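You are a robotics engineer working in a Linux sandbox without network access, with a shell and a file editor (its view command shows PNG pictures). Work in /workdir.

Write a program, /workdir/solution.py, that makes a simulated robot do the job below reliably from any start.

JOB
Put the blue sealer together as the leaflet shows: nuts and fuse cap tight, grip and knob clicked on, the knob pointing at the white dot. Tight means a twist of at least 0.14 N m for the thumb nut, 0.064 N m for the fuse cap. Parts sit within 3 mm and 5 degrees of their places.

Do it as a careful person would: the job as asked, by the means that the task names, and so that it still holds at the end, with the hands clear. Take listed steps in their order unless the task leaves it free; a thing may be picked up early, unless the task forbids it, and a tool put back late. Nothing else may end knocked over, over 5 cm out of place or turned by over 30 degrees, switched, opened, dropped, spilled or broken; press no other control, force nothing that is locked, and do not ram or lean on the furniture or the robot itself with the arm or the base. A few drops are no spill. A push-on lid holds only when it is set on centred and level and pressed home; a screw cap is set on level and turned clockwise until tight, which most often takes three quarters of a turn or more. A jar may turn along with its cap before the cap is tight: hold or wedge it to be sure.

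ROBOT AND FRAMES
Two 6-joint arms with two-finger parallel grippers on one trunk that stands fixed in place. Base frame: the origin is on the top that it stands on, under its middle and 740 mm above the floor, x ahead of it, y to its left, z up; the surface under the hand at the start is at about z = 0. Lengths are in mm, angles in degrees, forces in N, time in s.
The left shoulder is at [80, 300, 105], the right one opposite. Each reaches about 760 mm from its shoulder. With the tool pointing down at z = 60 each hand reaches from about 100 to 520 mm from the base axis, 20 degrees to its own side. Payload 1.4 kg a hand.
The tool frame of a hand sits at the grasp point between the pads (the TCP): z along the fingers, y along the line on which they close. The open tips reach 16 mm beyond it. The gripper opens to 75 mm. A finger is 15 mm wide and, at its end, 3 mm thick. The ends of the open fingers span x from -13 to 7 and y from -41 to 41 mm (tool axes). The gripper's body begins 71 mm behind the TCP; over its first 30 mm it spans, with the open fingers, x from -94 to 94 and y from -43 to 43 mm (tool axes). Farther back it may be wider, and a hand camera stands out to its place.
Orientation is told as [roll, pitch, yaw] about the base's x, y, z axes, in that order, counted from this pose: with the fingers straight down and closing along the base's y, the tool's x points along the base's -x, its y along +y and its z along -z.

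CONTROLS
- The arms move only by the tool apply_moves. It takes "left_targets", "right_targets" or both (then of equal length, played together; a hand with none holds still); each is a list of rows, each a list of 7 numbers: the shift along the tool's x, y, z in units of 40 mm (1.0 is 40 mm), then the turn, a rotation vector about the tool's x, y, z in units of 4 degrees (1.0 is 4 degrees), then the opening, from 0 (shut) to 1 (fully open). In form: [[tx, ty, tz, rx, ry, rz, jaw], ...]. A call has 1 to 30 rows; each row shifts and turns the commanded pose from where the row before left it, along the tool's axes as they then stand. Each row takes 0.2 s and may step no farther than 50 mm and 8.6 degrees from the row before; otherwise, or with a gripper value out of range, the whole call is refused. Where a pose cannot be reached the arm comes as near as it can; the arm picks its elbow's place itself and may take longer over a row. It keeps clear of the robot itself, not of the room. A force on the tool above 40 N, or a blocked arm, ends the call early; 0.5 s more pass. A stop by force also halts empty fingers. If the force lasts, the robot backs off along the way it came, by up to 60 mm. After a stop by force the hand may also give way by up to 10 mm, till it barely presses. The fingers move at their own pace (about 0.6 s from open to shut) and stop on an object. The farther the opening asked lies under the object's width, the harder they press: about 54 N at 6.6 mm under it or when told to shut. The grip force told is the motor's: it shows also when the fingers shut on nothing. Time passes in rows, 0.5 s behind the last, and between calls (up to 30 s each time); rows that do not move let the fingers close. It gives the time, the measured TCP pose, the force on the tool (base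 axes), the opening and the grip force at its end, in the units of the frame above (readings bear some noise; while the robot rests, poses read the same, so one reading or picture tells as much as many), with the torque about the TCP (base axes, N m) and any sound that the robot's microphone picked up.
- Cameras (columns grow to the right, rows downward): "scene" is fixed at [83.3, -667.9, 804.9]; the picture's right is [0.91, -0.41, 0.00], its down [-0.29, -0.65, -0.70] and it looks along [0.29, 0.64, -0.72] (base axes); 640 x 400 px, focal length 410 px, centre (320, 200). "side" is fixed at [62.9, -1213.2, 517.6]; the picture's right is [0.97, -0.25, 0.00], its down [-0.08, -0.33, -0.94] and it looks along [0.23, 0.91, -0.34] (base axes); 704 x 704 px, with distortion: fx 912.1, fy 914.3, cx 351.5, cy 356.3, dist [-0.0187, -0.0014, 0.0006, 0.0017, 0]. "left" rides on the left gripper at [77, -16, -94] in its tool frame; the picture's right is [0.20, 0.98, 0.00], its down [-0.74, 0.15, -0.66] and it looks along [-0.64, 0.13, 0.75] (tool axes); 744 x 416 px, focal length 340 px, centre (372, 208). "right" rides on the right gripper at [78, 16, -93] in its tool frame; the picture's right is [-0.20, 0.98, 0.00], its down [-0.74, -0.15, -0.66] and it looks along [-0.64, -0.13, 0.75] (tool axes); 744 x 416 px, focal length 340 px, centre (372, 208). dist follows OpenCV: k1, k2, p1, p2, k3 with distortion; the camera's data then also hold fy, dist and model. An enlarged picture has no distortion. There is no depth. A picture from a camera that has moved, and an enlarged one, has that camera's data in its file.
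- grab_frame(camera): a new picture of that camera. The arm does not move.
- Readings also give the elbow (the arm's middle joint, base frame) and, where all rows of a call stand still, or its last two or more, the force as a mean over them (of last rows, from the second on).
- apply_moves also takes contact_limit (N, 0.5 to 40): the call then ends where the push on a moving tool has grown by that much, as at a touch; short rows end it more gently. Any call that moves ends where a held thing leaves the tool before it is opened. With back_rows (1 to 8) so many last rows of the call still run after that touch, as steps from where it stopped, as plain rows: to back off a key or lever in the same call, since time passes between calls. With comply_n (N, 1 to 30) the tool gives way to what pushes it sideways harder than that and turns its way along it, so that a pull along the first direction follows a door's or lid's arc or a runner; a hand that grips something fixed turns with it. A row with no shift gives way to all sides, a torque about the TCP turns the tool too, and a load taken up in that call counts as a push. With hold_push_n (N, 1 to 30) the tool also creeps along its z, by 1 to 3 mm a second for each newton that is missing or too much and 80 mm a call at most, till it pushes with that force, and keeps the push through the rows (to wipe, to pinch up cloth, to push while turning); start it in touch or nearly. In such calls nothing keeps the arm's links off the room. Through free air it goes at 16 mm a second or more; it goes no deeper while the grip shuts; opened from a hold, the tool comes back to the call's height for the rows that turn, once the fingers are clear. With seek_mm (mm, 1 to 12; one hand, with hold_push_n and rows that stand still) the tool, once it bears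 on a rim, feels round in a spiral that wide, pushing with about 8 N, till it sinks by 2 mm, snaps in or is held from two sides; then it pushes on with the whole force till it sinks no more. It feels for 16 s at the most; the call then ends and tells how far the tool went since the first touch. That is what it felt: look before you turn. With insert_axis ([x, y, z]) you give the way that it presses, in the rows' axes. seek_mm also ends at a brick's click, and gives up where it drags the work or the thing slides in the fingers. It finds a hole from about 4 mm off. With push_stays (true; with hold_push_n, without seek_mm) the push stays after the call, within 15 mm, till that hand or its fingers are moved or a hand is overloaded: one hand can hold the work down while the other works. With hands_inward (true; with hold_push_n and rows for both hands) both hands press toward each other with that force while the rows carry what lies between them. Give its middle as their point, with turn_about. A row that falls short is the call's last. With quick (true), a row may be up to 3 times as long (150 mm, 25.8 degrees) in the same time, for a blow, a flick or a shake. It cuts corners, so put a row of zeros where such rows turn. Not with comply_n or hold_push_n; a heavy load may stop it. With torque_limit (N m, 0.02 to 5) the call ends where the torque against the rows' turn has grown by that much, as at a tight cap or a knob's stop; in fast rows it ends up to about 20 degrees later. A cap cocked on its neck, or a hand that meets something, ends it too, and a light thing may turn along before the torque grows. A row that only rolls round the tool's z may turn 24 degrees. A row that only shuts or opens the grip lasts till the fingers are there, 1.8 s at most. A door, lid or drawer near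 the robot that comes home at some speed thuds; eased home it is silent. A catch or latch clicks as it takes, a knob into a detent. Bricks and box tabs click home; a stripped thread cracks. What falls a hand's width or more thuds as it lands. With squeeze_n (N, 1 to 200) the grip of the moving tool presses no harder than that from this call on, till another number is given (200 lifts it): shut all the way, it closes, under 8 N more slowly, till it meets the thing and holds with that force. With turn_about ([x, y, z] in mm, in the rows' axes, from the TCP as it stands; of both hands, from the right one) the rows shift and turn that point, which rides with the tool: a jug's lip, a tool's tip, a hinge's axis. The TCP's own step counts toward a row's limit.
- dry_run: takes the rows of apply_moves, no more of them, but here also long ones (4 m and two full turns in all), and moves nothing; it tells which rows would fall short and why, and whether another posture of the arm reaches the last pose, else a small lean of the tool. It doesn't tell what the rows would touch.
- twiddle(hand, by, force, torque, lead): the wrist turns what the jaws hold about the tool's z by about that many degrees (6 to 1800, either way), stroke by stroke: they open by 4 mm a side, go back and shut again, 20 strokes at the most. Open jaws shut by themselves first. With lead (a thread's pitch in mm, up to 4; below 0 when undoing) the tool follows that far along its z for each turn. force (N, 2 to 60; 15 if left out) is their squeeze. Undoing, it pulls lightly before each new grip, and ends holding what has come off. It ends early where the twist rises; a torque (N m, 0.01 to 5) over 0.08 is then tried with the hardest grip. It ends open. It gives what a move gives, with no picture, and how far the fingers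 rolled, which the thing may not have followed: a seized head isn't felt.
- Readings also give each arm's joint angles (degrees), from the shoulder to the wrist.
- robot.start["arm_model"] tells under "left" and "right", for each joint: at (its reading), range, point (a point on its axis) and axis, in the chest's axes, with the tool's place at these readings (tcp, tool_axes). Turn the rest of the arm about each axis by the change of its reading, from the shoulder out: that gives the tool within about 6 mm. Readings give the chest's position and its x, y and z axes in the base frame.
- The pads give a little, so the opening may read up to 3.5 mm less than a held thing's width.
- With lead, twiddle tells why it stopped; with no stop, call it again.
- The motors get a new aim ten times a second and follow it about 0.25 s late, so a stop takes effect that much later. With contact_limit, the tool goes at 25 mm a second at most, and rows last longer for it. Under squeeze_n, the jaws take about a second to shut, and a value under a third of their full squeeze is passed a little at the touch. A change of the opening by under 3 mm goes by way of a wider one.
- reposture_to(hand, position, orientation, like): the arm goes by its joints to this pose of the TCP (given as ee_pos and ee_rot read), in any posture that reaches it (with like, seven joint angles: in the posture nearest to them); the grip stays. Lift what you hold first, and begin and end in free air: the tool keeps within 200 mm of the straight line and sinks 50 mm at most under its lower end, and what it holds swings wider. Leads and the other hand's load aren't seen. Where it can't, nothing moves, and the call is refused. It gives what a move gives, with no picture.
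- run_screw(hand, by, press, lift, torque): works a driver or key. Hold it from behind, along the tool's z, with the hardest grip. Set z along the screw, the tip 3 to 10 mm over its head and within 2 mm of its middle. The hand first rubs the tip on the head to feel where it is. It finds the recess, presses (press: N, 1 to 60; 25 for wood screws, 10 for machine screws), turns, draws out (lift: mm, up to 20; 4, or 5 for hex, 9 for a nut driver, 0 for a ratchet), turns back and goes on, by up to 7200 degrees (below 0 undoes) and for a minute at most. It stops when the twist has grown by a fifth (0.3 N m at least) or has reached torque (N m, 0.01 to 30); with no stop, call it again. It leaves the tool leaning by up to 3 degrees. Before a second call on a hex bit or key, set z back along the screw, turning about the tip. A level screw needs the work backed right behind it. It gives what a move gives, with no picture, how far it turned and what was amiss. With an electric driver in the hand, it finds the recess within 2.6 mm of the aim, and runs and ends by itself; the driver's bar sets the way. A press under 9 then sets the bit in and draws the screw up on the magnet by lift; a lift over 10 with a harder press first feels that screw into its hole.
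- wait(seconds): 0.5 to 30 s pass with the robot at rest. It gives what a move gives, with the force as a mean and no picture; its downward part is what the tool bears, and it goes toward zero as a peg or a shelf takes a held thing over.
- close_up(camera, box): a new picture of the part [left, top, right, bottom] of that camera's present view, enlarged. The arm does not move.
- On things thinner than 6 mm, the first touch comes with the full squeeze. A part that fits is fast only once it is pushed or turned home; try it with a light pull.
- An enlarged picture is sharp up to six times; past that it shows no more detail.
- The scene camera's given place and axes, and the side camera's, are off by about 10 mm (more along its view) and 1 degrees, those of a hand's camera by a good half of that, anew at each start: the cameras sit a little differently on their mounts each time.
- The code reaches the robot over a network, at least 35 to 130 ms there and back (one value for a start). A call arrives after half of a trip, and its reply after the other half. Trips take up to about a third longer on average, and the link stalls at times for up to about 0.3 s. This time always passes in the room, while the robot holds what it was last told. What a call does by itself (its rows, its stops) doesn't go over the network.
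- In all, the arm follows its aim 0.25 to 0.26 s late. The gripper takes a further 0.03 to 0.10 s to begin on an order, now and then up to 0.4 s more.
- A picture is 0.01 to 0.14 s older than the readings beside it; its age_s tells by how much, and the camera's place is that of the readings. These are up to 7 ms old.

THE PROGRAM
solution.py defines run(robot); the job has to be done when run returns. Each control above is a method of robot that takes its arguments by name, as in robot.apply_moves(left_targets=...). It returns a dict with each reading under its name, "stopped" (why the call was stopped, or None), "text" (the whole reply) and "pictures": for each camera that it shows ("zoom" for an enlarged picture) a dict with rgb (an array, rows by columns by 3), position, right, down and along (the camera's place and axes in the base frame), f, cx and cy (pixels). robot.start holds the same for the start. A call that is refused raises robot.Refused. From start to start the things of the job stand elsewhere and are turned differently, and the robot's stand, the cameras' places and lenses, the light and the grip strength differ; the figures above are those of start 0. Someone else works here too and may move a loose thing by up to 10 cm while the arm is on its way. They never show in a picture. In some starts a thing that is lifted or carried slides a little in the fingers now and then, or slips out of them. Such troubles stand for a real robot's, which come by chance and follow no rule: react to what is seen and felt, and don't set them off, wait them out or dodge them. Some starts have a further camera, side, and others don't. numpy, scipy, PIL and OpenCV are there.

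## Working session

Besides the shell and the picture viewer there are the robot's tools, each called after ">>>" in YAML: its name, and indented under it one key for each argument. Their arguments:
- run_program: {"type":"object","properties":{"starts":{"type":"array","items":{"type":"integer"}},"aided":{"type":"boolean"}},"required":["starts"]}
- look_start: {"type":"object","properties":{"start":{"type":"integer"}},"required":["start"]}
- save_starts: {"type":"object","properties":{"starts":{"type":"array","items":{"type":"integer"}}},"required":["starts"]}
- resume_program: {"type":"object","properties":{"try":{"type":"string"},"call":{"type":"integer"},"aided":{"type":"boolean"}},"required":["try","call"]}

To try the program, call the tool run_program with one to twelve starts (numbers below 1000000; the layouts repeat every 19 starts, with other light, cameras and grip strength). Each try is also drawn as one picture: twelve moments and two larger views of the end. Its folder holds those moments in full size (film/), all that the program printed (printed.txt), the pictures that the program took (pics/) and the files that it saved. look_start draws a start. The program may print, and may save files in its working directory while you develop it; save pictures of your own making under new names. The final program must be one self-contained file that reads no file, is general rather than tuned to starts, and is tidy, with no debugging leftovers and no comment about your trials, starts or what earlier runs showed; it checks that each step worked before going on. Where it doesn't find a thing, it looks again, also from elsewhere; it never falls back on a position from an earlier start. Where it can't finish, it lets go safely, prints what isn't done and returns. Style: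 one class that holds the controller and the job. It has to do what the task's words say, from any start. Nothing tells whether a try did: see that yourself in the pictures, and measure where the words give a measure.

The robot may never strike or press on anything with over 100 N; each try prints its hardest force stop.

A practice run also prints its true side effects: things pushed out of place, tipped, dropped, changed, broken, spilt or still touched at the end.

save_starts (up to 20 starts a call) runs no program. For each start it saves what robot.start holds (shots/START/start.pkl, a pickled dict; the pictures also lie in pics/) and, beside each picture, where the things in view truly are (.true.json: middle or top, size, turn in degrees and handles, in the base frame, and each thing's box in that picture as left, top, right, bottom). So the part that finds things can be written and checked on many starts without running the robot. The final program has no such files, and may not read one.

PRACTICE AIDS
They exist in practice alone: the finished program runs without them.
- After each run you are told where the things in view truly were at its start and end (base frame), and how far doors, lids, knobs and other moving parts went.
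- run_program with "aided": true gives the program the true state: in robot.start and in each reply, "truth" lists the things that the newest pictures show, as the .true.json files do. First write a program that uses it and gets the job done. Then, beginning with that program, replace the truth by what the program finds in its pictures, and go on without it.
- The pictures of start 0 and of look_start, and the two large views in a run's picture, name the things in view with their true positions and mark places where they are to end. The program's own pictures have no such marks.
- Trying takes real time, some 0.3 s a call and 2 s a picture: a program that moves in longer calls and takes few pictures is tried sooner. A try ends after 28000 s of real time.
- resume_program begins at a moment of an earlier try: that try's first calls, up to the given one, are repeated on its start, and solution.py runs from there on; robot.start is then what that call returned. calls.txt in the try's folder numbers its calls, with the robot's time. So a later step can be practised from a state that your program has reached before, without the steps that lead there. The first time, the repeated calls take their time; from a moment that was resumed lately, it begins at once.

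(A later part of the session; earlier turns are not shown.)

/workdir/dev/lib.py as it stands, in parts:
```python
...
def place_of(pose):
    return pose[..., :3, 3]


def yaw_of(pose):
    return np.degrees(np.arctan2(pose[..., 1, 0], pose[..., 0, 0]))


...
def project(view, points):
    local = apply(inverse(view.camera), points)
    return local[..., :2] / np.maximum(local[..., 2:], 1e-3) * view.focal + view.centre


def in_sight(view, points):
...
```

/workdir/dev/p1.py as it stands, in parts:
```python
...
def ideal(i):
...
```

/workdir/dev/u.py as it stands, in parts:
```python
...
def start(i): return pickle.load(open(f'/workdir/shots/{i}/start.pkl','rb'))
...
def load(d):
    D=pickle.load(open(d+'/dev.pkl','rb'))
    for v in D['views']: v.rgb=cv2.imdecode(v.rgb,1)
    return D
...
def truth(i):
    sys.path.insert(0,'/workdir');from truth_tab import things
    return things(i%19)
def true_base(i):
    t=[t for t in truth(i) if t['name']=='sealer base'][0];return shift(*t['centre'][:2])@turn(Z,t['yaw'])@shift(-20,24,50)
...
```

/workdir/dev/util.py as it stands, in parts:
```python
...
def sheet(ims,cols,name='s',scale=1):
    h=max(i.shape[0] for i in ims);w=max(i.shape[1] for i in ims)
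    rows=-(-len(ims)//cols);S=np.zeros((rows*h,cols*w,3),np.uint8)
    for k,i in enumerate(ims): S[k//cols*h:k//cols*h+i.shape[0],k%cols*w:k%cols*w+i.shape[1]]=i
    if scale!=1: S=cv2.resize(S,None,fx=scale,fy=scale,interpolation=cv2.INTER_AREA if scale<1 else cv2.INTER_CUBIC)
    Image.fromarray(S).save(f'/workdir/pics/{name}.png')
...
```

View /workdir/pics/s.png

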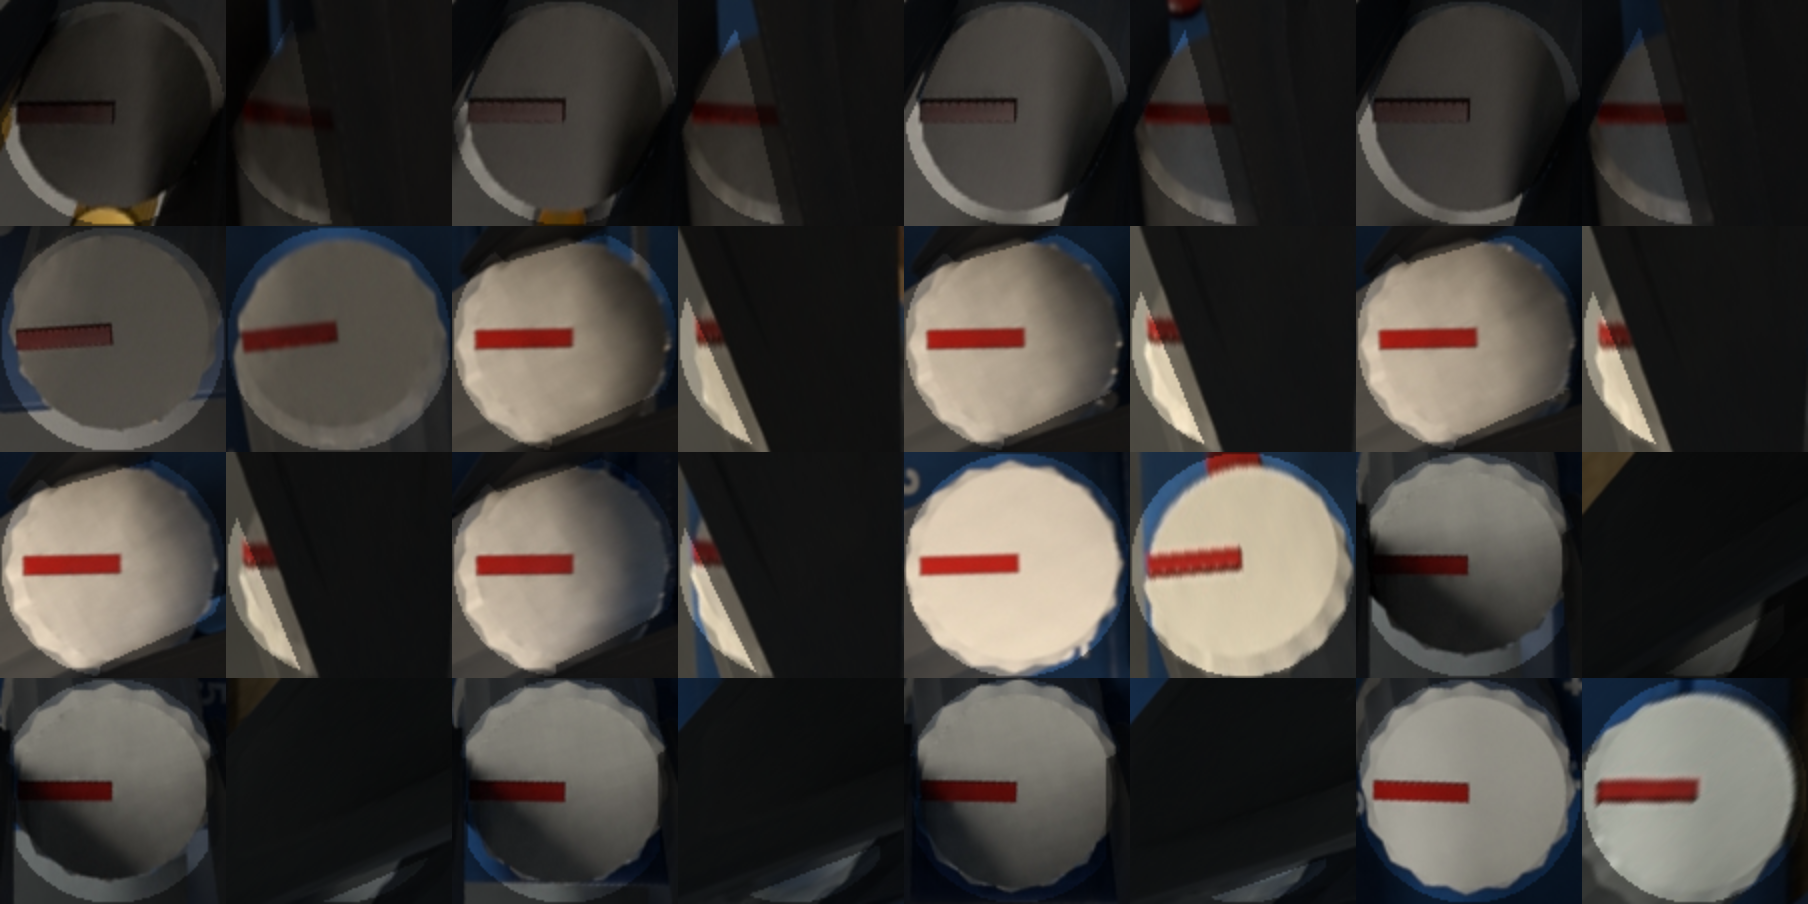

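```bash
cd /workdir/dev; export OMP_NUM_THREADS=1; cat p1.py; cat fake.py; python - <<'E'
from u import *
for i in (9,2):
    print(i,true_base(i)[:2,3].round(),yaw_of(true_base(i)).round())
    for t in truth(i): print('  ',t['name'],t['centre'],t['yaw'])
E
```

```text
from u import *
def ideal(i):
    D=start(i)
    class R: start=D
    s=SealerAssembly(R);s.base=true_base(i);T=truth(i);by=s.base[1,3]
    s.limits=np.array([(-200,-600,0),(700,by+385,800.)])
    s.fixtures=[(LEAFLET,shift(510,by-10)@LEANING)]
    s.joints=lambda h:PARKED
    for p in s.parts:
        ts=[t for t in T if t['name']==p.kind.name]
        if not ts: continue
        t=ts[0];T.remove(t);k=p.kind;p.pose=shift(*t['centre'][:2])@turn(Z,t['yaw']+(90 if k is PIN else 0))@(shift(-25) if k is PIN else SAME)@k.rests[0]
        if k is PIN: p.pose=shift(z=t['centre'][2]-7)@p.pose
        if k is ELEMENT: s.fixtures.append((BOARD,levelled(p.pose,0)@shift(0,-35)@turn(Z,0)))
    room=pickle.load(open("room.pkl","rb"))
    if i in room: l,w,b=room[i];s.fixtures=[(LEAFLET,l),(BOARD,b)];s.limits[1,1]=w
    b=s.board
    next(p for p in s.parts if p.kind is FUSE).pose=b@shift(-60,-30,8)
    return s
if __name__=='__main__':
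  for i in map(int,sys.argv[1:]):
    s=ideal(i);out=[];t0=time.time()
    for kind,goal in STEPS:
        txt=kind.name.split()[-1]+':'
        for n in range(3):
            try: p=s.plan([p for p in s.parts if p.kind is kind],goal)
            except Setback as e: txt+='FAIL';p=None;break
            tool=p.start@p.grasp
            txt+=f"{p.hand[0]}{np.degrees(np.arccos(-tool[2,2].clip(-1,1))):.0f}/{p.cost:.0f} "
            if p.final: break
            p.part.pose=p.end
        s.parts.remove(p.part if p else [q for q in s.parts if q.kind is kind][0]);s.sealer=s.sealer+placed(kind.bodies,goal);out.append(txt.strip())
    print(i,round(time.time()-t0),' '.join(out))
"""kinematic stand-in for smoke tests: python fake.py START  (runs /workdir/solution.py)"""
import sys,pickle,runpy,os,numpy as np,cv2
from scipy.spatial import ConvexHull
sys.path.insert(0,'/workdir/dev')
from lib import *
from p1 import ideal
from u import start
COL={'blue':(30,80,160),'unblue':(90,90,90),'brass':(170,120,30),'red':(170,50,30),'black':(18,18,18),'white':(235,235,230),'any':(190,190,195),None:(30,30,30)}
def faces(b):
    if not hasattr(b,'F'):
        c=b.middle+(b.corners-b.middle)*(b.half/np.maximum(b.half-b.soft,1e-3));H=ConvexHull(c);b.F=(c,H.equations)
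    return b.F
class Fake:
    class Refused(Exception): pass
    def __init__(s,i):
        s.w=ideal(i);s.start=dict(start(i));s.q={h:read_joints(s.start,h) for h in SIDES};s.aim={h:read_tool(s.start,h) for h in SIDES}
        s.jaw=dict.fromkeys(SIDES,75.);s.held=dict.fromkeys(SIDES);s.t=0;s.mount=dict(s.w.mount)
    def tool(s,h): return tool_at(ROOTS[h],s.q[h])
    def reply(s,**k):
        r=dict(time=s.t,stopped=None,text='',pictures={})
        for h in SIDES:
            T=s.tool(h);r[h+'_ee_pos']=place_of(T).tolist();r[h+'_ee_rot']=Rotation.from_matrix((T@DOWN)[:3,:3]).as_euler('xyz',degrees=True).tolist()
            r[h+'_grip_width']=s.jaw[h];r[h+'_grasp_force']=0;r[h+'_wrist_force']=[0,0,0];r[h+'_torque']=[0,0,0]
        return {**r,**k}
    def settle(s,p):
        for k,g in STEPS:
            if k is p.kind:
                G=s.w.base@g@k.turns;d=step_between(G,p.pose);j=np.argmin(length(d[:,3:]))
                if length(np.cross(place_of(inverse(s.w.base)@p.pose)-place_of(g),k.way))<4 and length(d[j,:3])<30: p.pose=G[j];return
        p.pose=levelled(p.pose,0)@p.kind.rests[-1]
    def apply_moves(s,left_targets=None,right_targets=None,**k):
        for h,rows in (('left',left_targets),('right',right_targets)):
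            for r in rows or []:
                st=np.array(r[:6])*[40,40,40,4,4,4]
                if len(rows)>30 or length(st[:3])>50*(1+2*('quick' in k)) or length(st[3:])>8.6*(1+2*('quick' in k)) or not 0<=r[6]<=1: raise s.Refused('row')
                s.aim[h]=s.aim[h]@nudge(st);c=joints_for(ROOTS[h],s.aim[h]);s.t+=.2
                if np.isfinite(c).all(): s.q[h]=np.clip(s.q[h],c-FRICTION,c+FRICTION)
                T=s.tool(h);j=r[6]*75
                if s.held[h]: s.held[h][0].pose=T@s.held[h][1]
                if s.held[h] and j>s.held[h][0].kind.width: s.settle(s.held[h][0]);s.held[h]=None
                if not s.held[h]:
                    s.jaw[h]=j
                    for p in s.w.parts:
                        l=apply(inverse(p.pose)@T,[[0,0,14]])[0]
                        if j<p.kind.width<=s.prev(h) and (l>p.kind.low-1).all() and (l<p.kind.high+1).all(): s.held[h]=(p,inverse(T)@p.pose);s.jaw[h]=p.kind.width-1
                setattr(s,'p'+h,s.jaw[h])
        s.t+=.5;r=s.reply();h='left' if left_targets else 'right'
        if 'torque_limit' in k:
            s.nt=getattr(s,'nt',0)+1
            if s.nt%2==0: r['stopped']='the torque grew';s.aim[h]=s.tool(h)
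        if s.held[h]:
            p=s.held[h][0];r[h+'_torque']=[0,0,.4]
            if any(kk is p.kind and length(place_of(s.w.base@g)-place_of(p.pose))<7 for kk,g in STEPS): r['heard']='click'
        return r
    def prev(s,h): return getattr(s,'p'+h,75)
    def twiddle(s,hand,**k):
        if s.held[hand]: s.settle(s.held[hand][0]);s.held[hand]=None
        s.jaw[hand]=30;s.t+=10;return s.reply(text='the twist rose',stopped=None)
    def wait(s,seconds): return s.reply()
    def grab_frame(s,camera): return s.reply(pictures={camera:s.render(camera,(0,0,744,416))})
    def close_up(s,camera,box): return s.reply(pictures={'zoom':s.render(camera,box)})
    def render(s,h,box):
        p=s.start['pictures'][h];z=744/(box[2]-box[0]);f=p['f']*z;cx,cy=(p['cx']-box[0])*z,(p['cy']-box[1])*z
        cam=s.tool(h)@s.mount[h];im=np.full((416,744,3),110,np.float32);zb=np.full((416,744),1e9,np.float32)
        things=[(BASE,s.w.base),(hand_bodies(s.jaw[h]),s.tool(h))]+[(b[:1] if b is LEAFLET else b,q) for b,q in s.w.fixtures]+[(q.kind.bodies,q.pose) for q in s.w.parts]+[(WALL,shift(0,s.w.limits[1,1]))]
        for bodies,pose in things:
            L=inverse(cam)@pose;B=inverse(L)
            for b in bodies:
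                c,eq=faces(b);P=apply(L,c)
                if P[:,2].max()<5: continue
                uv=P[:,:2]/P[:,2:].clip(1)*f+[cx-.5,cy-.5];lo=np.floor(uv.min(0)).clip(0,[744,416]).astype(int);hi=np.ceil(uv.max(0)+1).clip(0,[744,416]).astype(int)
                if (hi<=lo).any(): continue
                v,u=np.mgrid[lo[1]:hi[1],lo[0]:hi[0]];R=np.float32(np.stack([(u-cx+.5)/f,(v-cy+.5)/f,u*0+1],-1)@B[:3,:3].T);E=np.unique(eq.round(5),axis=0)
                ent=np.zeros(u.shape,np.float32);lea=ent+1e8;sh=ent+1
                for e in E:
                    sl=R@np.float32(e[:3]);cut=np.float32(-(e[:3]@B[:3,3]+e[3]))/np.where(abs(sl)<1e-9,np.float32(1e-9),sl);m=(sl<0)&(cut>ent)
                    ent=np.where(m,cut,ent);sh=np.where(m,np.float32(.7+.3*(pose[:3,:3]@e[:3])@[.3,.2,.93]),sh);lea=np.where(sl>0,np.minimum(lea,cut),lea)
                Z_=zb[lo[1]:hi[1],lo[0]:hi[0]];m=(ent<lea)&(ent<Z_+.1)&(ent>0);Z_[m]=ent[m]
                col=COL[b.tint if b.half.min()>.1 or b.tint!='any' else bodies[0].tint] if not(b.tint=='any' and b.half.min()<.1 and b.half.max()<5) else (40,40,40)
                im[lo[1]:hi[1],lo[0]:hi[0]][m]=sh[m][:,None]*col
        return dict(rgb=cv2.GaussianBlur(im,(0,0),.7).astype(np.uint8),f=f,cx=cx,cy=cy)
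WALL=[box((0,900),(0,5),(0,300),'black')]
if __name__=='__main__':
    F=Fake(int(sys.argv[1]));os.makedirs('/tmp/fake'+sys.argv[1],exist_ok=True);os.chdir('/tmp/fake'+sys.argv[1]);M=runpy.run_path('/workdir/solution.py');G=M['run'].__globals__
    def cached(s):
        for hand in SIDES: s.park(hand) if s.play(hand,[shift(z=25)@s.aim[hand]]) is None else 0
        s.base,s.limits=F.w.base,F.w.limits;s.fixtures=[(G['LEAFLET'] if b is LEAFLET else G['BOARD'],p) for b,p in F.w.fixtures];s.first_mount=dict(s.mount)
        for p,q in zip(s.parts,F.w.parts): p.pose=q.pose
    if len(sys.argv)<3: G['cached']=cached
    M['run'](F)
9 [380. 364.] -87.0
   sealer base [357.0, 343.0, 45.0] -87.0
   insulating bar [72.0, 513.0, 7.0] 66.0
   heating element [334.0, 613.0, 18.0] -87.0
   strip cover [445.0, 580.0, 8.0] -73.0
   clamp strip [440.0, 79.0, 4.0] -62.0
   clamp strip [593.0, 27.0, 4.0] -83.0
   fuse [265.0, 670.0, 24.0] 93.0
   pressure arm [189.0, 299.0, 23.0] 73.0
   hinge pin [484.0, 519.0, 7.0] 176.0
   thumb nut [278.0, 159.0, 9.0] 79.0
   thumb nut [312.0, 24.0, 9.0] 93.0
   thumb nut [319.0, 152.0, 9.0] 62.0
   thumb nut [360.0, 108.0, 9.0] 148.0
   fuse cap [130.0, 77.0, 11.0] -97.0
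   timer knob [355.0, 58.0, 9.0] 98.0
   palm grip [249.0, 78.0, 13.0] 95.0
2 [396.  59.] -97.0
   sealer base [370.0, 42.0, 45.0] -97.0
   insulating bar [119.0, 36.0, 7.0] 68.0
   heating element [396.0, 312.0, 18.0] -94.0
   strip cover [559.0, 311.0, 8.0] -13.0
   clamp strip [407.0, -263.0, 4.0] -91.0
   clamp strip [522.0, -276.0, 4.0] -21.0
   fuse [336.0, 377.0, 24.0] 86.0
   pressure arm [236.0, 53.0, 23.0] -91.0
   hinge pin [534.0, 222.0, 8.0] -98.0
   thumb nut [160.0, -88.0, 9.0] 57.0
   thumb nut [311.0, -198.0, 9.0] -15.0
   thumb nut [420.0, -151.0, 9.0] -134.0
   thumb nut [244.0, -132.0, 9.0] 107.0
   fuse cap [309.0, -264.0, 11.0] 58.0
   timer knob [325.0, -317.0, 9.0] 101.0
   palm grip [252.0, -275.0, 13.0] 87.0
```

```bash
cd /workdir/dev; export OMP_NUM_THREADS=1; python - <<'E'
from u import *
from p1 import ideal
ims=[]
for i in (2,9):
    s=ideal(i);print(i,place_of(s.fixtures[0][1]),yaw_of(s.fixtures[0][1]),s.limits[1])
    p=start(i)['pictures']['scene']['rgb'];ims.append(cv2.resize(np.uint8(255*(p[30:300,200:600]/255)**.7),None,fx=2,fy=2,interpolation=cv2.INTER_CUBIC))
sheet(ims,2,'s',1)
E
```

```text
2 [485.89   3.08  -0.24] 4.556742950042825 [700.   439.35 800.  ]
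9 [521.25 345.62  -0.31] -0.3541486223101779 [700.   747.87 800.  ]
```

View /workdir/pics/s.png

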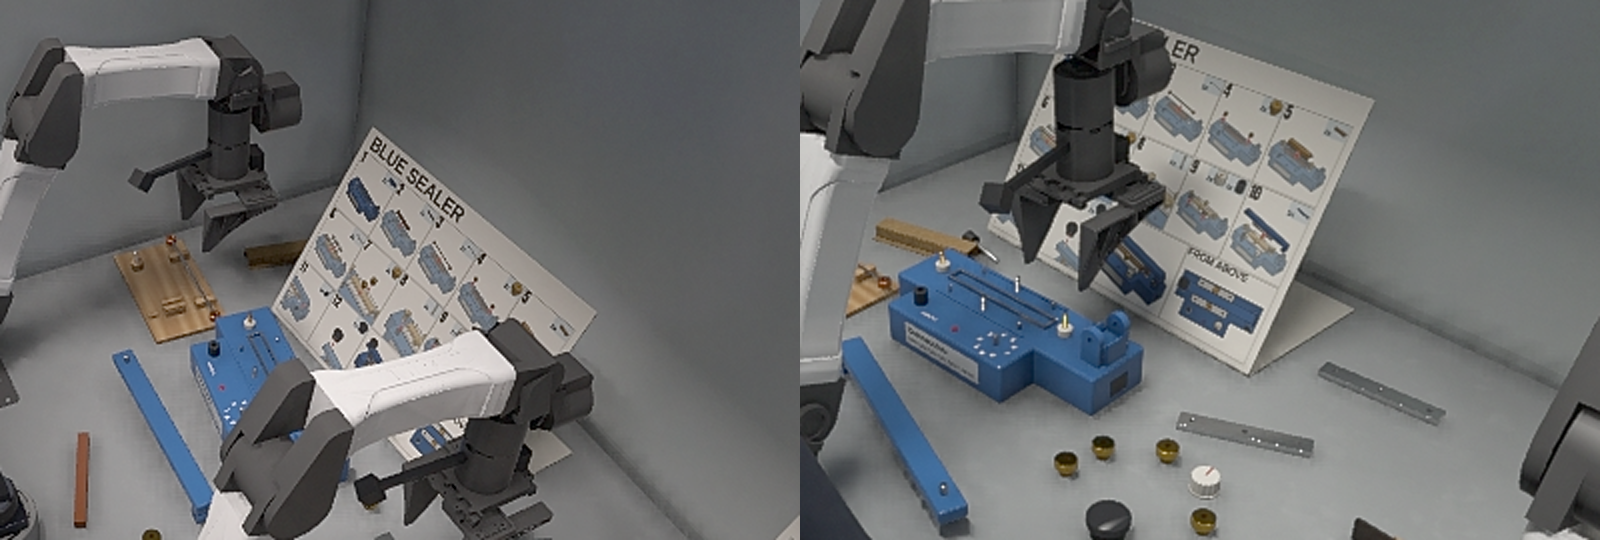

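```bash
cd /workdir/dev; export OMP_NUM_THREADS=1; python - <<'E'
from u import *
from p1 import ideal
ims=[]
for i in range(19):
    P=start(i)['pictures']
    if 'side' in P and len(ims)<2: ims.append(cv2.resize(np.uint8(255*(P['side']['rgb'][60:360,300:700]/255)**.7),(744,558),interpolation=cv2.INTER_CUBIC)[:416])
ds=[d for d in glob.glob('/workdir/runs/*_start2') if glob.glob(d+'/dev.pkl')];print(ds)
D=load(sorted(ds)[-1]);pt=np.array([[534,222,8.]])
vs=[v for v in D['views'] if in_sight(v,pt)[0]]
for v in vs[-6:]:
    im=np.uint8(255*(v.rgb/255)**.6).copy();u=project(v,pt)[0].astype(int);cv2.circle(im,tuple(map(int,u)),30,(255,0,0),1);ims.append(im);print(place_of(v.camera))
sheet(ims,2,'s',1)
E
```

```text
['/workdir/runs/010_start2', '/workdir/runs/011_start2']
[428.25 176.72 323.46]
[  13.27 -196.99  241.67]
[353.69 286.02 328.82]
[405.92 296.48 286.4 ]
[285.76 330.98 227.03]
[399.23 310.2  207.95]
```

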